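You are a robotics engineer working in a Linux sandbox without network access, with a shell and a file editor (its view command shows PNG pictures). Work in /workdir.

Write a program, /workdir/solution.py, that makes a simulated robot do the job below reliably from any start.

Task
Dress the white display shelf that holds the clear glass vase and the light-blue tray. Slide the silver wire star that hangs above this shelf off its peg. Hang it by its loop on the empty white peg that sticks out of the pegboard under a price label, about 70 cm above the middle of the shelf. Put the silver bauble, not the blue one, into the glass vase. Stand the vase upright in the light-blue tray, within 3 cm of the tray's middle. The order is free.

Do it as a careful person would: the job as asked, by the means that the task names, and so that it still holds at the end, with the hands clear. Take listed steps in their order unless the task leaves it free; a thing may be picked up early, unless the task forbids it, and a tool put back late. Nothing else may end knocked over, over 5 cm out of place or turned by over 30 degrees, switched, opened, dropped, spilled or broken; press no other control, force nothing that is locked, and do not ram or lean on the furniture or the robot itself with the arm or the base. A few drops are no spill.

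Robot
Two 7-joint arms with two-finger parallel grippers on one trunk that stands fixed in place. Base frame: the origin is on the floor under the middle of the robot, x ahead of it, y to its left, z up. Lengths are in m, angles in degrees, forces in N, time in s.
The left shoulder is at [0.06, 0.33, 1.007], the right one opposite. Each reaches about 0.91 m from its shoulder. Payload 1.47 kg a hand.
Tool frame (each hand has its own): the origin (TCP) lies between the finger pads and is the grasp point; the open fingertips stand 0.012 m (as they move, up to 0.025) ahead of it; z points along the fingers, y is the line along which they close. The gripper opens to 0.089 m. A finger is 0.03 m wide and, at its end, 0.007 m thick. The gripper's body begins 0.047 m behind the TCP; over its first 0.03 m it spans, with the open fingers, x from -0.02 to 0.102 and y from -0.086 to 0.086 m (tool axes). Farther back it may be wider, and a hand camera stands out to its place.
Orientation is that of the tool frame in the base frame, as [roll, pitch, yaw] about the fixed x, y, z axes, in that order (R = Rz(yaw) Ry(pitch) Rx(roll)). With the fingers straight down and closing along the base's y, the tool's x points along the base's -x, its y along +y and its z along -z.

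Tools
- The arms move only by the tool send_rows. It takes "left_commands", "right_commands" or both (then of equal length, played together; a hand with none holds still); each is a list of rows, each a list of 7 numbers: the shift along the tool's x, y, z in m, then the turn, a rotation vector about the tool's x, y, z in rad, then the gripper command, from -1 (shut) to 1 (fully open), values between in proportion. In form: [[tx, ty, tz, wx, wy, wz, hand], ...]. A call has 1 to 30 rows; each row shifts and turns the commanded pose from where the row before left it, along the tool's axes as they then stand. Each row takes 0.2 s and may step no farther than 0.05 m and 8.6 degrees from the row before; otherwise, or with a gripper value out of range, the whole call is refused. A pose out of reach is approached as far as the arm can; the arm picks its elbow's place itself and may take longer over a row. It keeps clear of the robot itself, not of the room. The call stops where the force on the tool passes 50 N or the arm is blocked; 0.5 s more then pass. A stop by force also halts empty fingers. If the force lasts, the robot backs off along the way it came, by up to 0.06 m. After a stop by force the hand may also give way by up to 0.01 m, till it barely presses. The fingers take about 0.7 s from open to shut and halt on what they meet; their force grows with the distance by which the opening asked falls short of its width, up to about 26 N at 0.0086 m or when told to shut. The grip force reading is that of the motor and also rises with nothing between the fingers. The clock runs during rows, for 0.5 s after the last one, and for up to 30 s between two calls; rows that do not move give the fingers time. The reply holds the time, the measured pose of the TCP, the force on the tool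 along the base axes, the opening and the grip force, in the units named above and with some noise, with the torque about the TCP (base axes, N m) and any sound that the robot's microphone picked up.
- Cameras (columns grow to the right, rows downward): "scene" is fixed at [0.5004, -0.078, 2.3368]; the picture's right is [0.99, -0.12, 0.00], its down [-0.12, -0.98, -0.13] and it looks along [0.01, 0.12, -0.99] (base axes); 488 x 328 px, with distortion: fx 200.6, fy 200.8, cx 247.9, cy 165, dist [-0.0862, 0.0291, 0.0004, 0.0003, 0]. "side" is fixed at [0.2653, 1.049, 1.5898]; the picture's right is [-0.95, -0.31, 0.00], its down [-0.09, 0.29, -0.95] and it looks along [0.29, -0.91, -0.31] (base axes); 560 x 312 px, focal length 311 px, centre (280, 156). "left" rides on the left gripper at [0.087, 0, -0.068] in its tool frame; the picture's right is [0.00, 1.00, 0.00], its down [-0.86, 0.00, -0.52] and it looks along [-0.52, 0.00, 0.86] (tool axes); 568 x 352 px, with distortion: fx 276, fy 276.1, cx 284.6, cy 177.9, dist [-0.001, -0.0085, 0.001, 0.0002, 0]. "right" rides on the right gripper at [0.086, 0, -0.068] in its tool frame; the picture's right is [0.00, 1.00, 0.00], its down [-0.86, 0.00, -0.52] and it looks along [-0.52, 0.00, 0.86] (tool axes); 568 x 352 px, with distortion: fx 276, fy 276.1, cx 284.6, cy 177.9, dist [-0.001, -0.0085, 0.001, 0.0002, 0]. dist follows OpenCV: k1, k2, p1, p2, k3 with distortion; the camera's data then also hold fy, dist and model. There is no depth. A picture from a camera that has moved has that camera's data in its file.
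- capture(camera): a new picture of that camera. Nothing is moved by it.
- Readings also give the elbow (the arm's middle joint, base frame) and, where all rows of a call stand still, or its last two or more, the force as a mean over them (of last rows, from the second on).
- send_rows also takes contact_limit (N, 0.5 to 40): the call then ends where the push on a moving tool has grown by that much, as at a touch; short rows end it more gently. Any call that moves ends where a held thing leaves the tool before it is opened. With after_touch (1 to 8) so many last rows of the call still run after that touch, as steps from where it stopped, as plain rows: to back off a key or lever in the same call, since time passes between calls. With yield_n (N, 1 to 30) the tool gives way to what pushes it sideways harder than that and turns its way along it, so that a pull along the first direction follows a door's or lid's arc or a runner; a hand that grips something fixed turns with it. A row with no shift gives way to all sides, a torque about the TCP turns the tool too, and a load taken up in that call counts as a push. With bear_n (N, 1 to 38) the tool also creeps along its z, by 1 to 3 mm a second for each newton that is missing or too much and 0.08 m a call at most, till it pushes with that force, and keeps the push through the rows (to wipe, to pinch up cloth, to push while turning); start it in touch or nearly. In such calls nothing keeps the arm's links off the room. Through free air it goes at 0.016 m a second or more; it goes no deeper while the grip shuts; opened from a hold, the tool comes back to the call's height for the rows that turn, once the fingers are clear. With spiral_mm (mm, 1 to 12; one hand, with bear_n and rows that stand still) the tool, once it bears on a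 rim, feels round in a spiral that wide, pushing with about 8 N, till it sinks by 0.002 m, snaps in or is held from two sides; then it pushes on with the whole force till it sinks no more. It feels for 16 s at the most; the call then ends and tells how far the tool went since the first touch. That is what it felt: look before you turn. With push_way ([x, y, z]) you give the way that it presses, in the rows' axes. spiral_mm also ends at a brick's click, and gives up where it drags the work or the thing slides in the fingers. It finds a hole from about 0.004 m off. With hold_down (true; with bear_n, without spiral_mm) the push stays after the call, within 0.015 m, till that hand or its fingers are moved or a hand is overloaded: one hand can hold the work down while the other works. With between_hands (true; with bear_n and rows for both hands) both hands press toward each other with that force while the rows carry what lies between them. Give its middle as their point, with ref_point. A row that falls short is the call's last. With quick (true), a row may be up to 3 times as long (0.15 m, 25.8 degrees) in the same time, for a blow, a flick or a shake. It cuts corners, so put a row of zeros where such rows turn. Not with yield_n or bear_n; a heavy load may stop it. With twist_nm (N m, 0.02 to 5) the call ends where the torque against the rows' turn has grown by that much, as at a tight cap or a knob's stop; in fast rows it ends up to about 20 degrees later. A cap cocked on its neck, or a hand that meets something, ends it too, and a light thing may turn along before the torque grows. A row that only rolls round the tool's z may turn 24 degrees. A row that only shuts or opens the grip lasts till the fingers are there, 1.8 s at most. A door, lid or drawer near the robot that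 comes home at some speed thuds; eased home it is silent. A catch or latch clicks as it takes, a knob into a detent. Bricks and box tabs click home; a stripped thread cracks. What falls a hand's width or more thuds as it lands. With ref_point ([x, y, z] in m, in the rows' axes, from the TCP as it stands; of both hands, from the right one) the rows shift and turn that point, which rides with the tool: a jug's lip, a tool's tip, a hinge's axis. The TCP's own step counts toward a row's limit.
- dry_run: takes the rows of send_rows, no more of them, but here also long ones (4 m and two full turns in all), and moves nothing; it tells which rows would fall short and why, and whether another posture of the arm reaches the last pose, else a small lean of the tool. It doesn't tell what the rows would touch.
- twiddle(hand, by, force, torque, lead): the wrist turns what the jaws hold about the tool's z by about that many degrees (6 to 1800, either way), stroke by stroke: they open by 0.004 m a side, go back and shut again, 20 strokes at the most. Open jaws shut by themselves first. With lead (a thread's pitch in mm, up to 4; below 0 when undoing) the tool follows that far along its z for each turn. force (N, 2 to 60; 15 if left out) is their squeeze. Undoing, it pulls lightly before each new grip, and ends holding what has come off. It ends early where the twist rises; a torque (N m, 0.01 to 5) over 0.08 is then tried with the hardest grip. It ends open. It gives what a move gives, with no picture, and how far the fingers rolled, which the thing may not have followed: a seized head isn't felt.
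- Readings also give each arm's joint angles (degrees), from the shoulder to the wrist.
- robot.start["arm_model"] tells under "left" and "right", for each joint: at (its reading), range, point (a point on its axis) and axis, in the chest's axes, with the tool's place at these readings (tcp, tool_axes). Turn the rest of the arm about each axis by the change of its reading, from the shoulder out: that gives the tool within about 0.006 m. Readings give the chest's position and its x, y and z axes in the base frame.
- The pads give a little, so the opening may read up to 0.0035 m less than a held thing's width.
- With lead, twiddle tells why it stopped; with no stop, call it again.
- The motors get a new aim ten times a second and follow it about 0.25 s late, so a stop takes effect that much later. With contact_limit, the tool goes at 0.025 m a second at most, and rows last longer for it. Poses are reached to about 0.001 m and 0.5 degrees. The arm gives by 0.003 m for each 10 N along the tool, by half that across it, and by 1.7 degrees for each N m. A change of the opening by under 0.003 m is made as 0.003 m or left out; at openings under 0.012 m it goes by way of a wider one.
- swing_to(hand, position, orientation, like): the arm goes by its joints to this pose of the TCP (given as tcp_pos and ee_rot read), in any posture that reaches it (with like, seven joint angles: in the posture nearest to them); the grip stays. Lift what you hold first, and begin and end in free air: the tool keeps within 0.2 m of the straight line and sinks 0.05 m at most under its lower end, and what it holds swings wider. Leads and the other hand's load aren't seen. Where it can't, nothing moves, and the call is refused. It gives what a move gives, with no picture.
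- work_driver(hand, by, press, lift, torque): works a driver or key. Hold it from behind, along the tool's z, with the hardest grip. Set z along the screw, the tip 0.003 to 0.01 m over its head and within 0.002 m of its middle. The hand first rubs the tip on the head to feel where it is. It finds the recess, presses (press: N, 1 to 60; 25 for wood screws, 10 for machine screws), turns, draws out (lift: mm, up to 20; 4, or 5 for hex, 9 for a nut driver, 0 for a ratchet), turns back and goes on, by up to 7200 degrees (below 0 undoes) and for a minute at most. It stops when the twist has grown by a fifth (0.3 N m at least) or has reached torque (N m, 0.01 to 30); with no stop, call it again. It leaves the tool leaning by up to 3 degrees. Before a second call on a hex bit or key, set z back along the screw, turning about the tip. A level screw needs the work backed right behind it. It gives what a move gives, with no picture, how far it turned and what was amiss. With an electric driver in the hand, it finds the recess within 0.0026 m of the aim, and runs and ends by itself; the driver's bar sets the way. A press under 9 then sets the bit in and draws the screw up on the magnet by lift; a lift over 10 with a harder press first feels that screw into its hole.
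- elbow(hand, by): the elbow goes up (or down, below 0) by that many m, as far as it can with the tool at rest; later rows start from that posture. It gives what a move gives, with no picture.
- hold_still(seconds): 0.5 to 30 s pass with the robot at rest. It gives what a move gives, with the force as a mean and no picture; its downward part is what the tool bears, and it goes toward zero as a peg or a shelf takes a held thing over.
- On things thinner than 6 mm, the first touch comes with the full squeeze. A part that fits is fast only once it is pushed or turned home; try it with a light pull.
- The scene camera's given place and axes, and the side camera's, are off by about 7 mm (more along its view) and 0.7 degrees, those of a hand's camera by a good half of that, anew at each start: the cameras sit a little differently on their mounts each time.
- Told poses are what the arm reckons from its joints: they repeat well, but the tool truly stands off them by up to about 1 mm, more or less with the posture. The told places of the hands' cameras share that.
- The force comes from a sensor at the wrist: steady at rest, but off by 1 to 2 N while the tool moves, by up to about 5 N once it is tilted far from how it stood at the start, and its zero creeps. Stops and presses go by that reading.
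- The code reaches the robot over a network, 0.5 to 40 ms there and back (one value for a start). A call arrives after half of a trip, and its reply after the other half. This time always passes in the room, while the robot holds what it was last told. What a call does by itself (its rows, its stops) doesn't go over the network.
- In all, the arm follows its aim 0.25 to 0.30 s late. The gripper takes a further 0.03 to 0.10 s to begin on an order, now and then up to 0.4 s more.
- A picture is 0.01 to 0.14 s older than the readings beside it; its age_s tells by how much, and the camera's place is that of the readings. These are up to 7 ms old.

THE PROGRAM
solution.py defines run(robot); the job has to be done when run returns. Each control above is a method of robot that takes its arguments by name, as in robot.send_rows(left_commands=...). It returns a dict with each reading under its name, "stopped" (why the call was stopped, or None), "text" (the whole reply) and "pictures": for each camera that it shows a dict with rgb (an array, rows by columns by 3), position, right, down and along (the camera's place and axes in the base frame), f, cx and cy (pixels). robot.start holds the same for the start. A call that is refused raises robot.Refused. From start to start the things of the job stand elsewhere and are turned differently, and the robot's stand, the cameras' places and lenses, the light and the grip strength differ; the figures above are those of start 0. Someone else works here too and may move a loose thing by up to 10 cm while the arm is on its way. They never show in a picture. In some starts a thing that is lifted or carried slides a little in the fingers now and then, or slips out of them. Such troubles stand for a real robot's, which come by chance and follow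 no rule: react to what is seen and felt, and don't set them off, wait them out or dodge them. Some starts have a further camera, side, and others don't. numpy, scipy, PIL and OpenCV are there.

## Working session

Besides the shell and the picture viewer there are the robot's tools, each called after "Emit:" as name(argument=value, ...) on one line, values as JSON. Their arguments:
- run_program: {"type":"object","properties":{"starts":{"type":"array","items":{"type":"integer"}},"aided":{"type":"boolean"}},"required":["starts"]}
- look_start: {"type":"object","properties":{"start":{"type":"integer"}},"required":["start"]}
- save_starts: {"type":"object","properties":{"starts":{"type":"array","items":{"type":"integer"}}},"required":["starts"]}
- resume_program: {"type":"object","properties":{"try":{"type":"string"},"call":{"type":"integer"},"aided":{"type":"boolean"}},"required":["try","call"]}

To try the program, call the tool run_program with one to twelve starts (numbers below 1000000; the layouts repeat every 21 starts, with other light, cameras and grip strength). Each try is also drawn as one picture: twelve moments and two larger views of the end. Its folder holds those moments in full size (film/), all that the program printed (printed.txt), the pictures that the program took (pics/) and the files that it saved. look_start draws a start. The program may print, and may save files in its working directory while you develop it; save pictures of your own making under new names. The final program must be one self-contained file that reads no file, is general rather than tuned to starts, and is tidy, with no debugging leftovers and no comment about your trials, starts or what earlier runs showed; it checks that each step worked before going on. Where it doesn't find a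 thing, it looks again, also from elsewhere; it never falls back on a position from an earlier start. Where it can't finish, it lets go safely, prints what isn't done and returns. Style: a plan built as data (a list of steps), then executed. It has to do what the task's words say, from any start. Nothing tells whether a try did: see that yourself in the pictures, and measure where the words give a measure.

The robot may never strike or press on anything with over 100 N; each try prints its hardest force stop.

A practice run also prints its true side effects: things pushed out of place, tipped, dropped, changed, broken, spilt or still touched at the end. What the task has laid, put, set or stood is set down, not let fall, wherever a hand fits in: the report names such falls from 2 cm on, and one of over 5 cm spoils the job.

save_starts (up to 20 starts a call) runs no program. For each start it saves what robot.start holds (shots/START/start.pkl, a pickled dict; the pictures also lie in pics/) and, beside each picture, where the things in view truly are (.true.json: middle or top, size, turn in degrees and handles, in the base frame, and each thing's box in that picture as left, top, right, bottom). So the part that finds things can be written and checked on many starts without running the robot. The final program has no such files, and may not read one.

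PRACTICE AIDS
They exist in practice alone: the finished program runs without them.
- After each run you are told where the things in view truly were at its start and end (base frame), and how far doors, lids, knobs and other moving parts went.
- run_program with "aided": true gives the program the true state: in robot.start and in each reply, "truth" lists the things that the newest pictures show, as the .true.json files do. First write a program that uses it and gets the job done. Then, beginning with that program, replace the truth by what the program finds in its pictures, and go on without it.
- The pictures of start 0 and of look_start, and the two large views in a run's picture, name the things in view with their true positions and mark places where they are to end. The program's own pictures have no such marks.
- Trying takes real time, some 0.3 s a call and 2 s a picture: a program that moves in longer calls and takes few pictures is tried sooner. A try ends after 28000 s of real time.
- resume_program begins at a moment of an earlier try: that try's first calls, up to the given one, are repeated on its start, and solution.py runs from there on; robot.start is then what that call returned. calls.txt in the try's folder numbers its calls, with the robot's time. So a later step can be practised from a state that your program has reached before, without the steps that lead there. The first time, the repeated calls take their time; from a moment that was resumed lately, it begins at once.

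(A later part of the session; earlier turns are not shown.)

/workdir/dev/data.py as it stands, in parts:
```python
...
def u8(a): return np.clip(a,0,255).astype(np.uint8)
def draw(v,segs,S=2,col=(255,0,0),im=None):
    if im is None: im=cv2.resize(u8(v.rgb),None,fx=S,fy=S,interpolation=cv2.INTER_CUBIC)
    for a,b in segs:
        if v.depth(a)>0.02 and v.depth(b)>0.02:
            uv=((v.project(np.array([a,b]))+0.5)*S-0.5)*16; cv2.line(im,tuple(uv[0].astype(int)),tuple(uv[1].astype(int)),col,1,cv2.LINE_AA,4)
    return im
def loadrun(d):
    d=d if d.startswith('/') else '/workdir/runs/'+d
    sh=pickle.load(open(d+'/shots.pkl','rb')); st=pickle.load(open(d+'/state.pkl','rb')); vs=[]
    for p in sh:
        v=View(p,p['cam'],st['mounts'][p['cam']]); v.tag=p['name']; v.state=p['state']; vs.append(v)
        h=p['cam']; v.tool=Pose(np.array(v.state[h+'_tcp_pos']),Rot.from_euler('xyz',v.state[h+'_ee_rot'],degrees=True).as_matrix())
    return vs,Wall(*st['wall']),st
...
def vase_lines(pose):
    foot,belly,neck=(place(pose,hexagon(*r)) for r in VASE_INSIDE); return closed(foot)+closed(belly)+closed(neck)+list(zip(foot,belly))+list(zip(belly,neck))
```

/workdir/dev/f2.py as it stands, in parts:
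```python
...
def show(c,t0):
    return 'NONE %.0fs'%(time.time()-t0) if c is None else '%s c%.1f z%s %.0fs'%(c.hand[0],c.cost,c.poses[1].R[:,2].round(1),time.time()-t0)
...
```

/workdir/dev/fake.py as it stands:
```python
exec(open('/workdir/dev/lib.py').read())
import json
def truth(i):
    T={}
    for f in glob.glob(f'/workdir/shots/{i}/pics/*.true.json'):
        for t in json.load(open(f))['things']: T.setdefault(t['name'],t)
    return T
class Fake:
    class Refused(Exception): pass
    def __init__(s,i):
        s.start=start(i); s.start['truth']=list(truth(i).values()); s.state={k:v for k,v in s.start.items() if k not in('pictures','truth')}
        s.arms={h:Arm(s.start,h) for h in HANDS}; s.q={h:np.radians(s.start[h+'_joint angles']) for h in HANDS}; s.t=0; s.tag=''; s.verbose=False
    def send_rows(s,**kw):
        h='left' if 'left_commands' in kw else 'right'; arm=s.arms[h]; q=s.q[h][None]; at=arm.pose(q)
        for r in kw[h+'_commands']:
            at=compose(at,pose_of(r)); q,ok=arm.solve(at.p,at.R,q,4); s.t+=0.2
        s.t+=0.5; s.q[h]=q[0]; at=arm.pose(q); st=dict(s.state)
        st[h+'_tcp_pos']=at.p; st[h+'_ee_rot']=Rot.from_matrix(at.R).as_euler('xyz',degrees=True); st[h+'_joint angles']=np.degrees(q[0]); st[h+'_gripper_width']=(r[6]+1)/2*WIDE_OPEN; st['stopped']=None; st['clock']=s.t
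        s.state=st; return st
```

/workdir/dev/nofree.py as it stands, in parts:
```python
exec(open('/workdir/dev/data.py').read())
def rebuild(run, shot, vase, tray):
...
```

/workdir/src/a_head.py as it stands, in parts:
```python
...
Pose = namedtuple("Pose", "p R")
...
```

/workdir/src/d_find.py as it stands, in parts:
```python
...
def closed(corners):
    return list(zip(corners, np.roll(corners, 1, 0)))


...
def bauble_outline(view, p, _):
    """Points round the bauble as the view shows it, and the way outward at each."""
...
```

```bash
cd /workdir && head -120 /tmp/l13.txt
```

```text
== take_bauble
PUT OFF silver bauble [0.01109289 0.08524888 0.        ]
== seize silver bauble
== reach silver bauble
   choose ['left', 'right'] 240 ('left', np.float64(4.7)) 8.2s
34 t 97.1 left 1 rows lim None [0.351, 0.5608, 1.1767] q [6, -52, -41, 126, 0, 66, -37] F [-0.1, 0.2, -0.2] w 0.0801 g 0.0 sv0.127 
35 t 103.1 left 27 rows lim None [0.5963, 0.3158, 0.8248] q [-21, 21, 35, 136, -123, 54, 147] F [0.0, 1.4, -0.2] w 0.0801 g 0.1 sv0.119 
36 shot 16 left reach
   find silver bauble [16] [0.5567, 0.4282, 0.79] [-0.0, -0.0, -0.0] s0.43 0.2s
   choose ['left', 'right'] 240 ('left', np.float64(8.0)) 0.9s
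37 t 104.8 left 1 rows lim None [0.5958, 0.3169, 0.8248] q [-21, 21, 35, 136, -123, 54, 147] F [0.1, 1.2, -0.4] w 0.0801 g 0.1 sv0.120 
38 t 109.2 left 19 rows lim None [0.5325, 0.4214, 0.8615] q [-24, 2, 12, 142, -5, 16, 8] F [0.0, 0.2, 0.4] w 0.0801 g 0.1 sv0.058 
39 shot 17 left reach
   find silver bauble [17] [0.5332, 0.3848, 0.79] [0.0, 0.0, -0.0] s0.46 0.2s
   choose ['left', 'right'] 240 ('left', np.float64(1.5)) 0.3s
40 t 110.5 left 1 rows lim None [0.5315, 0.4217, 0.8605] q [-24, 2, 12, 142, -5, 16, 8] F [0.0, 0.4, 0.1] w 0.0801 g 0.0 sv0.057 
41 t 112.2 left 6 rows lim None [0.5157, 0.3663, 0.8624] q [-18, 0, 16, 141, -30, 28, 69] F [-0.1, 0.5, -0.1] w 0.0801 g 0.1 sv0.081 
42 shot 18 left reach
   find silver bauble [18] [0.5442, 0.4317, 0.79] [0.0, -0.0, 0.0] s0.41 0.5s
   choose ['right'] 200 ('right', np.float64(10.8)) 2.2s
43 t 118.2 right 21 rows lim None [0.4802, 0.2281, 1.1274] q [47, 19, 2, 82, 26, 46, -57] F [0.6, -0.5, 0.8] w 0.0889 g 0.1 sv0.091 
44 shot 19 right spot
   find silver bauble [18, 19] [0.6096, 0.4234, 0.79] [0.0, 0.0, 0.0] s0.26 0.3s
   find silver bauble [19] [0.5843, 0.4558, 0.79] [-0.0, 0.0, 0.0] s0.60 0.2s
45 t 125.2 right 20 rows lim None [0.3507, -0.5606, 1.2226] q [8, -49, -38, 117, -1, 72, -33] F [0.2, -0.2, 0.1] w 0.0889 g 0.1 sv0.121 
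   choose ['left', 'right'] 240 ('left', np.float64(11.0)) 1.4s
46 t 126.8 left 1 rows lim None [0.5157, 0.3666, 0.8621] q [-18, 0, 16, 141, -30, 28, 69] F [0.1, 0.4, -0.1] w 0.0801 g 0.1 sv0.080 
47 t 133.2 left 29 rows lim None [0.5675, 0.3911, 0.8249] q [-106, -55, 114, 125, -25, 34, 116] F [0.1, 1.4, -0.2] w 0.0801 g 0.0 sv0.118 
48 shot 20 left reach
   find silver bauble [20] [0.5046, 0.4717, 0.79] [0.0, -0.0, -0.0] s0.39 0.8s
   choose ['right'] 200 None 2.2s
   choose ['right'] 200 None 2.4s
   choose ['right'] 200 ('right', np.float64(11.4)) 5.8s
49 t 144.4 right 24 rows lim None [0.4216, 0.2686, 1.1416] q [59, 31, -4, 54, 9, 71, -139] F [0.2, -0.2, 0.0] w 0.0889 g 0.1 sv0.052 
50 shot 21 right spot
   find silver bauble [20, 21] [0.5425, 0.4228, 0.79] [0.0, 0.0, 0.0] s0.31 0.5s
   find silver bauble [21] [0.5696, 0.3961, 0.79] [-0.0, -0.0, 0.0] s0.35 0.4s
   !! spot the silver bauble isn't to be seen
   !! reach the silver bauble isn't to be seen
   !! seize the silver bauble isn't to be seen
   !! take_bauble the silver bauble isn't to be seen
== scan_shelf
   choose ['left'] 200 ('left', np.float64(187.6)) 7.0s
51 t 150.5 left 18 rows lim None [0.4425, 0.3793, 1.0005] q [-54, -59, 64, 152, 3, 39, 81] F [0.3, 1.5, -0.3] w 0.0801 g 0.1 sv0.133 
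   !! scan_shelf the left arm fell short of its aim
== clear_hands
52 t 157.0 left 26 rows lim None [0.3228, 0.5158, 1.1557] q [26, -68, -29, 134, -40, 83, 8] F [-0.2, 0.3, 0.0] w 0.0801 g 0.1 sv0.148 
53 t 157.9 left 1 rows lim None [0.3223, 0.5157, 1.1566] q [26, -68, -29, 133, -40, 83, 8] F [-0.1, 0.5, 0.0] w 0.0889 g 0.1 sv0.148 
54 t 166.1 right 30 rows lim None [0.3608, -0.5075, 1.3453] q [9, -53, -25, 113, -6, 64, -35] F [0.2, 0.4, 0.6] w 0.0889 g 0.1 sv0.120 
55 t 167.4 right 4 rows lim None [0.3358, -0.5478, 1.1823] q [0, -50, -31, 125, -7, 72, -28] F [0.3, 0.3, 0.7] w 0.0889 g 0.0 sv0.130 
== take_bauble
== seize silver bauble
== reach silver bauble
   choose [] 240 None 0.0s
   choose [] 240 None 0.0s
   !! reach no hand can get at the silver bauble
   !! seize no hand can get at the silver bauble
   !! take_bauble no hand can get at the silver bauble
== scan_shelf
   choose ['left'] 200 ('left', np.float64(3.1)) 1.2s
56 t 172.7 left 19 rows lim None [0.4762, 0.3667, 1.0873] q [1, -25, -4, 126, -5, 63, 135] F [0.1, -0.2, 0.2] w 0.0889 g 0.1 sv0.134 
57 shot 22 left scan_shelf
   choose ['right'] 200 ('right', np.float64(1.0)) 0.9s
58 t 177.5 right 18 rows lim None [0.51, 0.0715, 1.1739] q [11, 9, 45, 86, -39, 69, 63] F [0.0, 0.1, 0.1] w 0.0889 g 0.0 sv0.073 
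59 shot 23 right scan_shelf
   choose ['right'] 200 ('right', np.float64(0.6)) 1.0s
60 t 181.5 right 14 rows lim None [0.5098, -0.16, 1.1725] q [16, -24, 9, 120, -14, 50, 30] F [0.4, -0.1, 0.0] w 0.0889 g 0.0 sv0.125 
61 shot 24 right scan_shelf
   choose ['right'] 200 ('right', np.float64(0.5)) 0.9s
62 t 185.4 right 10 rows lim None [0.5084, -0.3586, 1.1743] q [15, -32, -15, 127, -11, 48, 5] F [0.3, 0.4, 0.2] w 0.0889 g 0.0 sv0.127 
63 shot 25 right scan_shelf
   find vase [22, 23, 24, 25] [0.6078, -0.0892, 0.76] [0.0, -0.0, 60.1] s0.57 2.7s
   find tray [22, 23, 24, 25] [0.6166, 0.1132, 0.76] [-0.0, -0.0, 7.3] s0.78 2.5s
   find silver bauble [22, 23, 24, 25] [0.7063, 0.2342, 0.79] [0.0, 0.0, 0.0] s0.75 0.8s
   find blue bauble [22, 23, 24, 25] [0.5768, 0.4341, 0.79] [-0.0, 0.0, 0.0] s0.99 1.9s
== check_bauble
   !! check_bauble the bauble lies on the shelf
== clear_hands
64 t 196.7 left 19 rows lim None [0.3194, 0.5297, 1.1592] q [28, -52, -37, 116, -27, 96, -7] F [0.2, -0.2, -0.1] w 0.0889 g 0.0 sv0.133 
65 t 200.3 right 9 rows lim None [0.3108, -0.5416, 1.201] q [10, -52, -32, 118, -16, 85, -19] F [0.1, 0.0, -0.2] w 0.0889 g 0.1 sv0.130 
== take_bauble
== seize silver bauble
== reach silver bauble
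   choose ['left', 'right'] 240 ('right', np.float64(2.4)) 1.0s
66 t 203.3 right 1 rows lim None [0.3117, -0.5417, 1.201] q [10, -52, -32, 117, -16, 85, -19] F [0.3, 0.2, 0.1] w 0.0801 g 0.1 sv0.130 
67 t 209.2 right 23 rows lim None [0.6639, 0.1926, 0.8374] q [38, 55, 8, 81, 24, -6, -30] F [0.7, 0.1, -0.4] w 0.0801 g 0.0 sv0.067 
68 shot 26 right reach
   find silver bauble [26] [0.705, 0.2309, 0.79] [0.0, -0.0, -0.0] s0.88 0.3s
69 t 210.8 right 1 rows lim None [0.6639, 0.1904, 0.8379] q [37, 55, 9, 81, 23, -6, -31] F [0.5, 0.1, 0.1] w 0.0801 g 0.1 sv0.067 
70 t 211.9 hold_still [0.01, 0.16, 0.02] [0.49, 0.14, 0.24]
71 t 215.3 right 14 rows lim 4 [0.7009, 0.2275, 0.7936] q [42, 72, 2, 55, 22, 3, -25] F [0.4, 0.5, 0.3] w 0.0801 g 0.2 sv0.061 
72 t 217.0 right 1 rows lim None [0.7009, 0.2268, 0.7934] q [42, 72, 2, 55, 22, 3, -25] F [0.6, 0.4, 0.5] w 0.0596 g 24.3 sv0.061 
73 t 218.5 right 5 rows lim None [0.7015, 0.2273, 0.8332] q [42, 67, 0, 58, 22, 5, -24] F [0.6, 0.4, -0.2] w 0.0596 g 24.3 sv0.066 
== let_bauble_into_vase
PUT OFF vase [ 0.05664076 -0.05187084  0.        ]
== reach vase
   choose ['right'] 240 ('right', np.float64(0.8)) 0.3s
74 t 222.5 right 12 rows lim None [0.6627, -0.1424, 1.1179] q [34, 6, -20, 100, 16, 42, -24] F [0.2, 0.3, 0.0] w 0.0596 g 25.3 sv0.102 
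75 shot 27 right reach
   find vase [27] [0.6066, -0.0899, 0.76] [-0.0, 0.0, -0.1] s0.21 0.5s
   choose ['left'] 200 ('left', np.float64(2.2)) 0.6s
76 t 227.5 left 17 rows lim None [0.5226, -0.0881, 1.0671] q [58, 2, -16, 117, -20, 18, -14] F [0.2, 0.0, 0.2] w 0.0889 g 0.2 sv0.059 
77 shot 28 left spot
   find vase [27, 28] [0.6101, -0.092, 0.76] [0.0, 0.0, 0.3] s0.39 0.7s
78 t 234.8 left 27 rows lim None [0.3422, 0.5515, 1.1832] q [18, -41, -30, 113, -30, 90, -2] F [-0.2, 0.7, 0.1] w 0.0889 g 0.0 sv0.128 
   choose ['right'] 240 ('right', np.float64(0.6)) 0.5s
79 t 237.0 right 6 rows lim None [0.6067, -0.0954, 1.1185] q [40, -6, -19, 118, 41, 26, -56] F [0.1, -0.2, 0.0] w 0.0596 g 24.7 sv0.076 
80 shot 29 right reach
   find vase [29] [0.652, 0.0218, 0.76] [0.0, 0.0, 29.8] s0.17 0.4s
   choose ['left'] 200 ('left', np.float64(2.0)) 0.6s
81 t 242.9 left 21 rows lim None [0.4601, -0.0643, 1.06] q [20, -6, 31, 122, -51, 38, 88] F [0.0, 0.4, -0.4] w 0.0889 g 0.1 sv0.095 
82 shot 30 left spot
   find vase [29, 30] [0.6107, -0.0917, 0.76] [-0.0, 0.0, 60.4] s0.36 0.8s
83 t 248.3 left 17 rows lim None [0.3444, 0.537, 1.1596] q [14, -51, -27, 127, -33, 79, 1] F [0.2, 0.3, 0.2] w 0.0889 g 0.1 sv0.139 
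84 t 250.9 right 9 rows lim 4 [0.6073, -0.0949, 1.0828] q [40, -4, -19, 121, 49, 23, -63] F [0.3, 0.0, 0.6] w 0.0596 g 25.1 sv0.068 stopped in row 9 (right hand): the force on the tool chang
85 t 252.2 right 4 rows lim None [0.6072, -0.0944, 1.118] q [39, -6, -18, 118, 41, 26, -56] F [0.5, 0.4, 0.0] w 0.0596 g 24.9 sv0.076 
   !! let_bauble_into_vase the hand met the vase
== let_bauble_into_vase
== reach vase
   choose ['right'] 240 ('right', np.float64(0.4)) 0.6s
```

```bash
cd /workdir && grep -v predicted runs/028_start13/log.txt | cut -c1-330 | awk '/^83 t/{f=1} f' | grep -v "^== let_go\|^== spot\|^== regard" | head -100
```

```text
83 t 248.3 left 17 rows lim None [0.3444, 0.537, 1.1596] q [14, -51, -27, 127, -33, 79, 1] F [0.2, 0.3, 0.2] w 0.0889 g 0.1 sv0.139 
84 t 250.9 right 9 rows lim 4 [0.6073, -0.0949, 1.0828] q [40, -4, -19, 121, 49, 23, -63] F [0.3, 0.0, 0.6] w 0.0596 g 25.1 sv0.068 stopped in row 9 (right hand): the force on the tool changed by as much as was asked; the commanded pose now lies on the row's line, as far along as the tool got
85 t 252.2 right 4 rows lim None [0.6072, -0.0944, 1.118] q [39, -6, -18, 118, 41, 26, -56] F [0.5, 0.4, 0.0] w 0.0596 g 24.9 sv0.076 
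   !! let_bauble_into_vase the hand met the vase
== let_bauble_into_vase
== reach vase
   choose ['right'] 240 ('right', np.float64(0.4)) 0.6s
86 t 254.5 right 6 rows lim None [0.6073, -0.0953, 1.118] q [38, -5, -17, 118, 41, 27, -55] F [0.8, 0.2, 0.2] w 0.0596 g 24.9 sv0.078 
87 shot 31 right reach
   find vase [31] [0.6528, 0.0224, 0.76] [-0.0, -0.0, 29.1] s0.04 0.9s
   choose ['left'] 200 ('left', np.float64(1.9)) 1.6s
88 t 260.1 left 16 rows lim None [0.4606, -0.0809, 1.0464] q [27, -1, 28, 119, -59, 42, 82] F [0.2, 0.3, -0.3] w 0.0889 g 0.1 sv0.105 
89 shot 32 left spot
   find vase [31, 32] [0.61, -0.092, 0.76] [0.0, -0.0, 60.4] s0.39 0.8s
90 t 266.2 left 17 rows lim None [0.3464, 0.529, 1.1853] q [27, -51, -35, 115, -27, 89, -6] F [0.1, 0.2, 0.2] w 0.0889 g 0.1 sv0.129 
91 t 268.8 right 9 rows lim 4 [0.6075, -0.0955, 1.0824] q [38, -4, -17, 121, 50, 23, -64] F [0.8, -0.1, 0.8] w 0.0596 g 24.5 sv0.069 stopped in row 9 (right hand): the force on the tool changed by as much as was asked; the commanded pose now lies on the row's line, as far along as the tool got
92 t 270.9 right 4 rows lim None [0.6052, -0.0952, 1.117] q [37, -6, -16, 118, 42, 26, -56] F [0.6, 0.4, 0.1] w 0.0596 g 24.9 sv0.077 
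   !! let_bauble_into_vase the hand met the vase
== put_bauble_back
93 t 275.5 right 17 rows lim None [0.34, -0.5353, 1.1755] q [-18, -51, -14, 135, -8, 62, -22] F [0.6, -0.2, -0.2] w 0.0596 g 24.8 sv0.140 
94 t 282.3 right 26 rows lim None [0.7025, 0.2291, 0.839] q [40, 67, 3, 58, 14, 6, -18] F [0.6, -0.1, -0.4] w 0.0596 g 24.7 sv0.070 
== put_down
95 t 286.4 right 30 rows lim 4 [0.7033, 0.2291, 0.7933] q [40, 73, 4, 54, 13, 3, -19] F [0.5, 0.1, 0.4] w 0.0596 g 24.5 sv0.064 stopped in row 18 (right hand): the force on the tool changed by as much as was asked; the commanded pose now lies on the row's line, as far along as the tool got
== release
96 t 287.6 right 1 rows lim None [0.7033, 0.2291, 0.7932] q [40, 73, 4, 54, 13, 3, -19] F [0.5, 0.1, 0.1] w 0.0801 g 0.1 sv0.064 
97 t 290.9 right 14 rows lim 5 [0.6648, 0.1902, 0.8375] q [35, 55, 10, 82, 14, -6, -22] F [0.4, 0.0, -0.4] w 0.0801 g 0.0 sv0.075 
== clear_hands
98 t 297.0 right 26 rows lim None [0.3412, -0.5143, 1.176] q [22, -55, -49, 119, 2, 83, -34] F [1.3, 0.2, -0.5] w 0.0801 g 0.0 sv0.125 
99 t 297.9 right 1 rows lim None [0.341, -0.5148, 1.1761] q [22, -55, -49, 119, 2, 83, -34] F [0.8, -0.1, 0.2] w 0.0889 g 0.2 sv0.125 
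== take_vase
PUT OFF vase [ 0.04624956 -0.08196542  0.        ]
== seize vase
== reach vase
   choose ('left', 'right') 2700 ('right', np.float64(6.4)) 2.7s
100 t 301.7 right 1 rows lim None [0.341, -0.5148, 1.1761] q [22, -55, -49, 119, 2, 83, -34] F [0.5, -0.1, 0.0] w 0.0297 g 0.0 sv0.125 
101 t 305.2 right 14 rows lim None [0.645, -0.1541, 1.0936] q [32, 17, -26, 81, 25, 72, 4] F [0.3, 0.3, -0.5] w 0.0297 g 0.2 sv0.083 
102 shot 33 right reach
   find vase [33] [0.6065, -0.0894, 0.76] [0.0, -0.0, -0.2] s0.52 0.4s
   choose ('left', 'right') 2700 ('right', np.float64(5.9)) 2.7s
103 t 309.2 right 1 rows lim None [0.6448, -0.1538, 1.094] q [32, 17, -26, 81, 25, 72, 4] F [0.4, -0.3, -0.1] w 0.0297 g 0.1 sv0.083 
104 t 311.2 right 4 rows lim None [0.5944, -0.0687, 1.0947] q [41, 10, -22, 90, 19, 66, 16] F [0.4, 0.1, -0.4] w 0.0297 g 0.0 sv0.093 
105 shot 34 right reach
   find vase [34] [0.6068, -0.0901, 0.76] [0.0, 0.0, 60.2] s0.60 0.4s
106 t 313.3 right 1 rows lim None [0.5944, -0.0685, 1.0956] q [41, 11, -22, 89, 19, 66, 16] F [0.3, -0.1, -0.5] w 0.0297 g 0.0 sv0.093 
107 t 314.4 hold_still [0.04, 0.33, 0.1] [0.31, -0.18, -0.32]
108 t 317.8 right 14 rows lim 4 [0.606, -0.0467, 1.0296] q [46, 16, -25, 94, 23, 57, 13] F [0.3, 0.1, -0.1] w 0.0297 g 0.2 sv0.098 
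109 t 318.9 right 1 rows lim None [0.606, -0.0468, 1.0304] q [45, 15, -25, 94, 24, 57, 13] F [-0.9, -1.1, 0.0] w 0.0033 g 22.9 sv0.098 
110 t 320.3 right 3 rows lim None [0.6059, -0.0469, 1.0449] q [45, 15, -25, 92, 22, 60, 14] F [0.1, -0.1, -9.0] w 0.0033 g 22.6 sv0.095 
== secure_vase
111 t 321.4 hold_still [0.05, 0.3, 0.03] [0.07, -0.09, -9.73]
112 shot 35 right regard
   find held [35] [0.6093, -0.0918, 0.7786] [-0.4, 0.3, 60.1] s0.74 1.1s
      slip vase [2.0, -1.2, 3.8] [-0.2, 0.1, -0.2] s0.74
== carry_vase_to_tray
PUT OFF tray [-0.04968027  0.05611225  0.        ]
== carry_vase
   !! carry_vase there is no free way for the vase
   !! carry_vase_to_tray there is no free way for the vase
== secure_vase
113 t 323.7 hold_still [0.05, 0.31, 0.03] [0.02, -0.1, -9.77]
114 shot 36 right regard
   find held [36] [0.6093, -0.0921, 0.7786] [-0.4, 0.3, 60.0] s0.75 1.2s
      slip vase [0.0, -0.2, -0.1] [-0.0, 0.0, -0.0] s0.75
== carry_vase_to_tray
== carry_vase
   !! carry_vase there is no free way for the vase
   !! carry_vase_to_tray there is no free way for the vase
== secure_vase
115 t 326.0 hold_still [0.04, 0.3, 0.02] [0.0, -0.12, -9.79]
116 shot 37 right regard
   find held [37] [0.6091, -0.0919, 0.7786] [-0.4, 0.3, 60.0] s0.73 1.2s
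      slip vase [-0.2, 0.2, 0.1] [0.0, 0.0, 0.0] s0.73
== carry_vase_to_tray
== carry_vase
   !! carry_vase there is no free way for the vase
   !! carry_vase_to_tray there is no free way for the vase
== secure_vase
117 t 328.3 hold_still [0.04, 0.29, -0.01] [0.05, -0.11, -9.76]
118 shot 38 right regard
   find held [38] [0.6093, -0.092, 0.7786] [-0.5, 0.3, 59.9] s0.74 1.2s
      slip vase [0.2, -0.1, -0.1] [-0.1, -0.0, -0.1] s0.74
== carry_vase_to_tray
== carry_vase
   !! carry_vase there is no free way for the vase
   !! carry_vase_to_tray there is no free way for the vase
== put_vase_back
== carry_vase
119 t 331.0 right 4 rows lim 4 [0.604, -0.047, 1.044] q [46, 14, -25, 94, 23, 58, 14] F [0.3, 0.1, -9.5] w 0.0033 g 22.3 sv0.097 
== put_down
120 t 333.0 right 13 rows lim 4 [0.6041, -0.0475, 1.0306] q [45, 15, -25, 95, 23, 57, 13] F [-0.5, -0.6, -7.3] w 0.0033 g 22.4 sv0.099 stopped in row 7 (right hand): the force on the tool changed by as much as was asked; the commanded pose now lies on the row's line, as far along as the tool got
== release
121 t 334.1 right 1 rows lim None [0.604, -0.0474, 1.031] q [45, 15, -25, 95, 23, 57, 13] F [0.2, -0.1, -0.1] w 0.0299 g 0.0 sv0.099 
122 t 337.4 right 14 rows lim 5 [0.5918, -0.0699, 1.0961] q [44, 10, -25, 90, 20, 66, 15] F [0.0, -0.2, -0.2] w 0.0299 g 0.0 sv0.092 
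== clear_hands
123 t 341.9 right 16 rows lim None [0.3329, -0.5549, 1.1909] q [24, -66, -36, 125, -32, 77, -7] F [0.5, 0.2, 0.1] w 0.0299 g 0.2 sv0.138 
124 t 343.1 right 1 rows lim None [0.3327, -0.5551, 1.1908] q [24, -66, -36, 125, -32, 77, -7] F [0.6, -0.3, 0.1] w 0.0884 g 0.1 sv0.138 
== take_bauble
== seize silver bauble
== reach silver bauble
   choose ['left', 'right'] 240 ('right', np.float64(2.1)) 2.1s
```

```bash
cd /workdir && cat src/d_find.py
```

```text
# ---------------------------------------------------------------- finding the things

Wall = namedtuple("Wall", "x shelf")
Sighting = namedtuple("Sighting", "pose score")
clearness = attrgetter("score")


def hexagon(radius, height):
    angles = np.arange(6) * 60 * DEG
    return np.column_stack([radius * np.cos(angles), radius * np.sin(angles), np.full(6, height)])


def closed(corners):
    return list(zip(corners, np.roll(corners, 1, 0)))


def star_wires():
    """The star's wires around its middle as it hangs: outline, spokes and loop."""
    angles, radii = np.arange(10) * 36 * DEG - STAR_LEAN, np.tile([STAR_RADIUS, STAR_RADIUS / 2], 5)
    corners = radii[:, None] * (np.outer(np.sin(angles), LEFT) + np.outer(np.cos(angles), UP))
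    spokes = [(side * STAR_BULGE * AHEAD, corner) for side in (-1, 1) for corner in corners]
    loop = [(a * [1, side, 1], b * [1, side, 1]) for side in (-1, 1)
            for a, b in zip(STAR_LOOP, STAR_LOOP[1:])]
    return closed(corners) + spokes + loop


def peg_wires(length):
    """A peg's rod and turned-up tip, from where the rod bends."""
    return [(np.zeros(3), (length - 0.01) * AHEAD), (np.zeros(3), PEG_TIP)]


class Shape:
    """Lines by which a thing is known in a picture: wires, or dark and pale edges of glass."""

    def __init__(self, lines, spacing, thickness=0.0, pale=()):
        self.thickness = thickness
        self.points, self.ways = along(list(lines) + list(pale), spacing)
        self.tones = np.ones(len(self.points), np.float32)
        self.tones[len(along(lines, spacing)[0]):] = -1


def vase_shape(spacing):
    foot, belly, neck = (hexagon(*ring) for ring in VASE_INSIDE)
    rim = hexagon(*(VASE_INSIDE[-1] + VASE_OUTSIDE[-1]) / 2)
    edges = closed(foot) + closed(belly) + list(zip(foot, belly)) + list(zip(belly, neck))
    return Shape(edges, spacing, pale=closed(rim))


def without_pattern(view, wall):
    """The picture's relative brightness, less the pegboard's repeating pattern where that shows."""
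    if "plain" not in view.maps:
        gray = np.log(np.maximum(blur(view.gray, 0.6), 0.1 * view.level))
        H = view.homography(np.array([wall.x, 0, wall.shelf]), HOLE_PITCH * LEFT, HOLE_PITCH * UP)
        flags = cv2.INTER_CUBIC | cv2.WARP_INVERSE_MAP
        steps = [(1, 0), (0, 1), (1, 1), (1, -1), (2, 1), (1, -2)]
        others = [cv2.warpPerspective(gray, H @ [[1, 0, s * a], [0, 1, s * b], [0, 0, 1]] @ np.linalg.inv(H),
                                      view.size, flags=flags, borderMode=cv2.BORDER_REPLICATE)
                  for a, b in steps for s in (-1, 1)]
        columns, rows = np.meshgrid(*map(np.arange, view.size))
        _, height, ahead = np.moveaxis(np.dstack([columns, rows, rows * 0 + 1]) @ np.linalg.inv(H).T, -1, 0)
        board = blur(np.float32((ahead > 0) & (height > ahead)), 3)
        view.maps["plain"] = gray - board * np.median(others, 0) - (1 - board) * blur(gray, 6)
    return view.maps["plain"]


def line_field(view, wall, shape, near):
    """Two maps that tell how clearly, and at which doubled angle, a line runs through each pixel."""
    image, sigma, faint = without_pattern(view, wall), 1.3, 0.008
    if shape.thickness:
        sigma = max(1.2, 0.45 * shape.thickness * view.f / np.linalg.norm(near - view.eye))
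        image, faint = -np.minimum(np.abs(image), 0.15), 0.012
    image = blur(image, sigma)
    xx, yy, xy = (cv2.Sobel(image, -1, *order, scale=sigma**2 / 4) for order in ((2, 0), (0, 2), (1, 1)))
    field = np.dstack([yy - xx, -2 * xy])
    return field * (view.free / np.sqrt(blur((field**2).sum(-1), 3 * sigma) + faint**2))[..., None]


def lines_in(view, shape, p, R):
    """Pixels of a shape's points in each pose, and the cosine and sine of their doubled angles."""
    to_camera = np.float32(view.R.T @ R).transpose(0, 2, 1)
    points = np.float32(shape.points) @ to_camera + np.float32((p - view.eye) @ view.R)[:, None]
    ways = np.float32(shape.ways) @ to_camera
    flat = points[..., :2] / np.maximum(points[..., 2:], 1e-3)
    du, dv = np.moveaxis(ways[..., :2] - flat * ways[..., 2:], -1, 0)
    weight = shape.tones / (du * du + dv * dv + 0.03)
    return flat * view.f + np.float32(view.centre), (du * du - dv * dv) * weight, 2 * du * dv * weight


def rough_scores(view, field, shape, p, R, tolerance):
    """How well lines run within some pixels of the shape's, for very many poses."""
    angles = np.arange(8) * np.pi / 4
    maps = np.zeros((8, view.size[1] + 2, view.size[0] + 2), np.float32)
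    for layer, angle in zip(maps, angles):
        strength = blur(field @ np.float32([np.cos(angle), np.sin(angle)]), 1.0)
        strength = blur(cv2.dilate(strength, disc(2 * tolerance + 1)), tolerance / 2)
        layer[1:-1, 1:-1] = strength
    maps -= maps.mean(0)
    scores = []
    for k in range(0, len(p), 5000):
        uv, cos, sin = lines_in(view, shape, p[k:k + 5000], R[k:k + 5000])
        u, v = np.moveaxis(np.clip(uv + 1.5, 0, np.add(view.size, 1)).astype(int), -1, 0)
        scores.append(maps[np.round(np.arctan2(sin, cos) * 4 / np.pi).astype(int), v, u].mean(1))
    return np.concatenate(scores)


def fine_scores(view, field, shape, p, R):
    uv, cos, sin = lines_in(view, shape, p, R)
    seen = cv2.remap(field, uv, None, cv2.INTER_LINEAR)
    return (seen[..., 0] * cos + seen[..., 1] * sin).mean(1)


def climb(score, pose, spread, rounds=12):
    """The best pose near a given one. Spread gives the doubt in its three shifts and three turns."""
    random, spread = np.random.default_rng(0), np.array(spread, float)
    best, scatter = np.zeros(6), np.diag(spread)
    for _ in range(rounds):
        tries = best + np.vstack([np.zeros(6), random.normal(size=(300, 6)) @ scatter])
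        p, R = pose.p + tries[:, :3], Rot.from_rotvec(tries[:, 3:]).as_matrix() @ pose.R
        scores = score(p, R)
        order = np.argsort(-scores)
        best = tries[order[0]]
        elite = tries[order[:16]] - best
        scatter = np.linalg.cholesky(elite.T @ elite / 16 + np.diag((0.03 * spread) ** 2 + 1e-18)).T
    return Sighting(Pose(p[order[0]], R[order[0]]), scores[order[0]])


def per_view(total, seen, views):
    """A score summed over views, as a share of what they could have shown."""
    return total / np.maximum(seen, 0.7 * min(len(views), 2))


def settle(views, fields, shape, pose, spread, rounds=12):
    def score(p, R):
        return sum(fine_scores(view, field, shape, p, R) for view, field in zip(views, fields))

    pose, total = climb(score, pose, spread, rounds)
    seen = sum(view.sees(place(pose, shape.points)).mean() for view in views)
    return Sighting(pose, per_view(total, seen, views))


def search(views, wall, rough, fine, p, R, spread, tolerance=4, count=8):
    """The best fits of a shape, beginning from the most promising of many poses."""
    fields = [line_field(view, wall, fine, p.mean(0)) for view in views]
    scores = sum(rough_scores(view, field, rough, p, R, tolerance) for view, field in zip(views, fields))
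    found = []
    for _ in range(count):
        i = np.argmax(scores)
        found.append(settle(views, fields, fine, Pose(p[i], R[i]), spread, rounds=6))
        twist = np.abs(R - R[i]).max((1, 2))
        scores[(np.linalg.norm(p - p[i], axis=1) < 0.015) & (twist < 0.2)] = -np.inf
    return sorted(found, key=clearness, reverse=True)


def refit(views, wall, shape, pose, spread):
    fields = [line_field(view, wall, shape, pose.p) for view in views]
    return settle(views, fields, shape, pose, spread)


def grid(*ranges):
    return np.stack(np.meshgrid(*ranges, indexing="ij"), -1).reshape(-1, len(ranges))


def shelf_area(wall, step, margin, near):
    """Places on the shelf that are that far from its back, and near a pose if one is given."""
    places = grid(np.arange(wall.x - SHELF_DEPTH, wall.x - margin, step), np.arange(-0.9, 0.9, step),
                  [wall.shelf])
    return places[np.linalg.norm((places - near.p)[:, :2], axis=1) <= MOVED] if near else places


def upright_poses(places, yaws):
    return (np.repeat(places, len(yaws), 0),
            np.tile(Rot.from_euler("z", yaws).as_matrix(), (len(places), 1, 1)))


def find_vase(views, wall, near):
    """The upright vase's foot."""
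    places = shelf_area(wall, 0.005 if near else 0.008, 0.06, near)
    p, R = upright_poses(places, np.arange(0, 60, 7.5) * DEG)
    found = search(views, wall, vase_shape(0.03), VASE, p, R, [0.004, 0.004, 0, 0, 0, 3 * DEG])
    if near:
        unmoved = Pose(np.r_[near.p[:2], wall.shelf], turn(UP, yaw_of(near)))
        found.append(refit(views, wall, VASE, unmoved, [0.002, 0.002, 0, 0, 0, DEG]))
    best, *others = sorted(found, key=clearness, reverse=True)
    rival = max((s.score for s in others if np.linalg.norm(s.pose.p - best.pose.p) > 0.008), default=0)
    pose, score = refit(views, wall, VASE, best.pose, [0.001, 0.001, 0, 0, 0, DEG])
    return Sighting(pose, min(score, 4 * (best.score - rival)))


def find_star(views, wall, near):
    """The middle of the star, hanging flat in front of the pegboard."""
    if near:
        aside = np.arange(-0.024, 0.025, 0.004)
        p = near.p + grid(np.arange(-MOVED, MOVED, 0.008), aside, aside)
    else:
        p = grid(wall.x - np.arange(0.04, 0.32, 0.02), np.arange(-0.6, 0.8, 0.012),
                 wall.shelf + np.arange(0.25, 0.7, 0.012))
    R = np.broadcast_to(np.eye(3), (len(p), 3, 3))
    rough = Shape(star_wires()[:20], 0.03 if near else 0.06, STAR_WIRE)
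    best = search(views, wall, rough, STAR, p, R, [0.008, 0.005, 0.005, DEG, DEG, 2 * DEG], 5, 4)[0]
    return refit(views, wall, STAR, best.pose, [0.002, 0.002, 0.002, DEG, DEG, DEG])


def find_held(views, wall, name, expected, tool):
    """A thing that may have slid or turned between the pads since it stood as expected."""
    rough, fine, doubt = HELD[name]
    random, spread = np.random.default_rng(0), np.repeat([0.002, 1.5 * DEG], 3)
    best = Sighting(expected, -1.0)
    for share, tolerance in ((1.0, 7), (0.5, 4), (0.3, 3)):
        slips = share * random.normal(0, doubt, (20000, 6)) * random.uniform(0.2, 1, (20000, 1))
        turns = Rot.from_rotvec(slips[:, 3:] @ tool.R.T).as_matrix()
        p = tool.p + turns @ (best.pose.p - tool.p) + slips[:, :3] @ tool.R.T
        found = search(views, wall, rough, fine, p, turns @ best.pose.R, spread, tolerance, 3)[0]
        best = max(best, found, key=clearness)
    return refit(views, wall, fine, best.pose, spread / 2)


def find_rods(views, wall, ys, zs, count):
    """Points on rods that stick out of the pegboard within these ranges, the clearest first."""
    p = grid([wall.x - 0.18], ys, zs)
    R = np.broadcast_to(np.eye(3), (len(p), 3, 3))
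    rod = Shape(peg_wires(0.18)[:1], 0.005, 2 * PEG_RADIUS)
    return search(views, wall, rod, rod, p, R, [0, 0.002, 0.002, 0, 0, 0], 2, count)


def find_peg(views, wall, near, doubt):
    """Where the rod of the peg that runs near a pose bends up into its tip.

    One view doesn't fix a rod's place, so the score is that of the second clearest view.
    """
    def peg(length):
        bend = Pose(np.r_[wall.x - length, rod[1:]], np.eye(3))
        return Shape(peg_wires(length), 0.003, 2 * PEG_RADIUS), bend

    def shown(shape, bend):
        return np.array([(fine_scores(view, field, shape, bend.p[None], bend.R[None])[0],
                          view.sees(place(bend, shape.points)).mean())
                         for view, field in zip(views, fields)]).T

    def evidence(length):
        shape, bend = peg(length)
        scores, seen = shown(shape, bend)
        return len(shape.points) * (scores - 0.4 * seen).sum()

    aside = np.arange(-doubt, doubt + 0.001, 0.002)
    rod = find_rods(views, wall, near.p[1] + aside, near.p[2] + aside / 2, 3)[0].pose.p
    fields = [line_field(view, wall, peg(0.18)[0], rod) for view in views]
    shape, bend = peg(max(np.arange(0.10, 0.36, 0.001), key=evidence))
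    bend = settle(views, fields, shape, bend, [0.001, 0.001, 0.001, 0, 0, 0], rounds=5).pose
    return Sighting(bend, sorted([0.0, *shown(shape, bend)[0]])[-2])


def tint(view):
    """How much bluer than the shop's white each pixel is."""
    if "tint" not in view.maps:
        red, green, blue = np.moveaxis(np.log(np.maximum(blur(view.rgb, 1.0), 10)), -1, 0)
        excess = blue - (red + green) / 2
        view.maps["tint"] = excess - np.median(excess[view.gray > 0.7 * view.level])
    return view.maps["tint"]


def bauble_outline(view, p, _):
    """Points round the bauble as the view shows it, and the way outward at each."""
    distance = np.linalg.norm(p - view.eye, axis=1)[:, None, None]
    first = unit(np.cross(p - view.eye, view.R[:, 0]))[:, None]
    second = np.cross(unit(p - view.eye)[:, None], first)
    angles = np.arange(32)[:, None] * np.pi / 16
    out = np.cos(angles) * first + np.sin(angles) * second
    return p[:, None] + out * BAUBLE_RADIUS / np.sqrt(1 - (BAUBLE_RADIUS / distance) ** 2), out


def tray_outline(view, p, R):
    """Points round the tray as the view shows it, and the way outward at each."""
    points, ways = along(closed(TRAY_CORNERS), 0.012)
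    points = points @ R.transpose(0, 2, 1) + p[:, None]
    out = np.cross(UP, ways) @ R.transpose(0, 2, 1)
    points[..., 2] += TRAY_SIZE[2] * (((view.eye - points) * out).sum(-1) < 0)
    return points, out


def outline_scores(views, outline, band, contrast, p, R):
    """How clearly the pictures are bluer just inside an outline than just outside it."""
    total = seen = 0
    for view in views:
        points, out = outline(view, p, R)
        inner, outer = view.project(points - band * out), view.project(points + band * out)
        free = sample(view.free, inner) * sample(view.free, outer)
        step = np.tanh((sample(tint(view), inner) - sample(tint(view), outer)) / contrast)
        total, seen = total + (free * step).mean(1), seen + free.mean(1)
    return per_view(total, seen, views)


def has_colour(views, middles, blue):
    """Whether enough of a bauble at each of these places is in sight, and is blue or not as asked."""
    points = middles[:, None] + 0.5 * BAUBLE_RADIUS * unit(grid(*[(-1, 1)] * 3))
    total = sum(sample(tint(view) * view.free, view.project(points)).sum(1) for view in views)
    seen = sum(view.sees(points).sum(1) for view in views)
    return (seen >= 4) & ((total > 0.2 * seen) == blue)


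def find_tray(views, wall, near):
    """The middle of the tray's underside."""
    p, R = upright_poses(shelf_area(wall, 0.012, 0.05, near), np.arange(0, 180, 10) * DEG)
    i = np.argmax(outline_scores(views, tray_outline, 0.012, 0.15, p, R))
    pose = Pose(p[i], R[i])
    for band in (0.008, 0.003):
        score = partial(outline_scores, views, tray_outline, band, 0.15)
        pose, clarity = climb(score, pose, [band, band, 0, 0, 0, 10 * band], 5)
    return Sighting(pose, clarity)


def find_bauble(views, wall, near, blue=False):
    """The middle of the silver bauble on the shelf, or of the blue one."""
    places = shelf_area(wall, 0.006, 0.025, near) + BAUBLE_RADIUS * UP
    rough = outline_scores(views, bauble_outline, 0.006, 0.03, places, None)
    rough[~has_colour(views, places, blue)] = -np.inf
    score, found = partial(outline_scores, views, bauble_outline, 0.0025, 0.03), []
    for _ in range(16):
        middle = places[np.argmax(rough)]
        rough[np.linalg.norm(places - middle, axis=1) < 0.012] = -np.inf
        ball = climb(score, Pose(middle, np.eye(3)), [0.003, 0.003, 0, 0, 0, 0], 4)
        if has_colour(views, ball.pose.p[None], blue)[0]:
            found.append(ball)
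    return max(found, key=clearness, default=Sighting(None, 0.0))


def shows_bauble(views, vase, on_blue):
    """Whether a bauble shows on the vase's floor, against the blue tray or the white shelf."""
    aside = np.arange(-0.021, 0.022, 0.0015)
    places = vase.p + grid(aside, aside, [VASE_INSIDE[0, 1] + BAUBLE_RADIUS])
    contrast, enough = (-0.04, 0.5) if on_blue else (0.02, 0.3)
    return outline_scores(views, bauble_outline, 0.003, contrast, places, None).max() > enough


VASE = vase_shape(0.008)
STAR = Shape(star_wires(), 0.008, STAR_WIRE)

# For each pinched thing: a rough and a fine shape, and how it may slide and turn along the tool's axes.
HELD = {
    "vase": (vase_shape(0.016), VASE, [0.006, 0.001, 0.006, 2.5 * DEG, 10 * DEG, 2 * DEG]),
    "star": (Shape(star_wires(), 0.016, STAR_WIRE), STAR, [0.012, 0.002, 0.006, 8 * DEG, 12 * DEG, 3 * DEG]),
}

# For each thing: how it is found, and the least score at which a find is believed.
FINDERS = {
    "vase": (find_vase, 0.27),
    "tray": (find_tray, 0.6),
    "silver bauble": (find_bauble, 0.42),
    "blue bauble": (partial(find_bauble, blue=True), 0.7),
    "star": (find_star, 0.35),
    "old peg": (partial(find_peg, doubt=0.008), 0.6),
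    "new peg": (partial(find_peg, doubt=0.04), 0.8),
}
```

```bash
cd /workdir && grep -n "find silver\|find blue\|find vase\|find tray" runs/028_start13/log.txt | head -6; cat dev/mont.py; cat > dev/show.py <<'E'
exec(open('/workdir/dev/data.py').read())
vs,wall,st=loadrun(sys.argv[1]); ids=eval(sys.argv[2]); ims=[]
for i in ids:
    v=vs[i]; im=u8(v.rgb).copy()
    for lab,idl,pose,s in st['finds']:
        if idl==[i] and pose is not None:
            pose=Pose(*pose)
            if 'bauble' in lab:
                pts=bauble_outline(v,pose.p[None],None)[0][0]; im=draw(v,closed(pts),1,(255,0,0),im)
            if lab=='vase': im=draw(v,vase_lines(pose),1,(255,0,0),im)
    cv2.putText(im,str(i),(5,20),0,0.7,(255,255,0),2); ims.append(im)
while len(ims)%3: ims.append(ims[0]*0)
im=np.vstack([np.hstack(ims[k:k+3]) for k in range(0,len(ims),3)])
cv2.imwrite('/workdir/v/show.png',im[...,::-1])
E
python3 dev/show.py 028_start13 "[16,17,18,19,20,21,29,30,31]"
```

```text
68:   find vase [12, 13, 14, 15] [0.6077, -0.0898, 0.76] [-0.0, -0.0, 60.1] s0.57 12.9s
69:   find tray [12, 13, 14, 15] [0.6164, 0.1125, 0.76] [0.0, 0.0, 7.0] s0.77 12.4s
70:   find silver bauble [12, 13, 14, 15] [0.6428, 0.2635, 0.79] [-0.0, -0.0, -0.0] s0.65 3.3s
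71:   find blue bauble [12, 13, 14, 15] [0.5768, 0.4327, 0.79] [0.0, -0.0, -0.0] s0.98 2.4s
87:   find silver bauble [16] [0.5567, 0.4282, 0.79] [-0.0, -0.0, -0.0] s0.43 0.2s
94:   find silver bauble [17] [0.5332, 0.3848, 0.79] [0.0, 0.0, -0.0] s0.46 0.2s
import sys,pickle,cv2,numpy as np
def mont(ims,cols=2,scale=1.5,out='v/a.png',labels=None):
    o=[]
    for i,im in enumerate(ims):
        if im.ndim==2: im=np.dstack([im]*3)
        im=cv2.resize(np.ascontiguousarray(im[...,::-1]),None,fx=scale,fy=scale,interpolation=cv2.INTER_CUBIC)
        cv2.putText(im,str(i if labels is None else labels[i]),(5,22),0,0.7,(0,0,255),2); o.append(im)
    H=max(i.shape[0] for i in o);W=max(i.shape[1] for i in o)
    o=[cv2.copyMakeBorder(i,0,H-i.shape[0],0,W-i.shape[1],0) for i in o]
    while len(o)%cols: o.append(np.zeros_like(o[0]))
    cv2.imwrite('/workdir/'+out,np.vstack([np.hstack(o[i:i+cols]) for i in range(0,len(o),cols)]))
if __name__=='__main__':
    sh=pickle.load(open(sys.argv[1]+'/shots.pkl','rb')); idx=eval(sys.argv[2]) if sys.argv[2]!='all' else range(len(sh))
    mont([sh[i]['rgb'] for i in idx],int(sys.argv[3]),float(sys.argv[4]),sys.argv[5] if len(sys.argv)>5 else 'v/a.png',labels=[f"{i} {sh[i]['name']}" for i in idx])
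```

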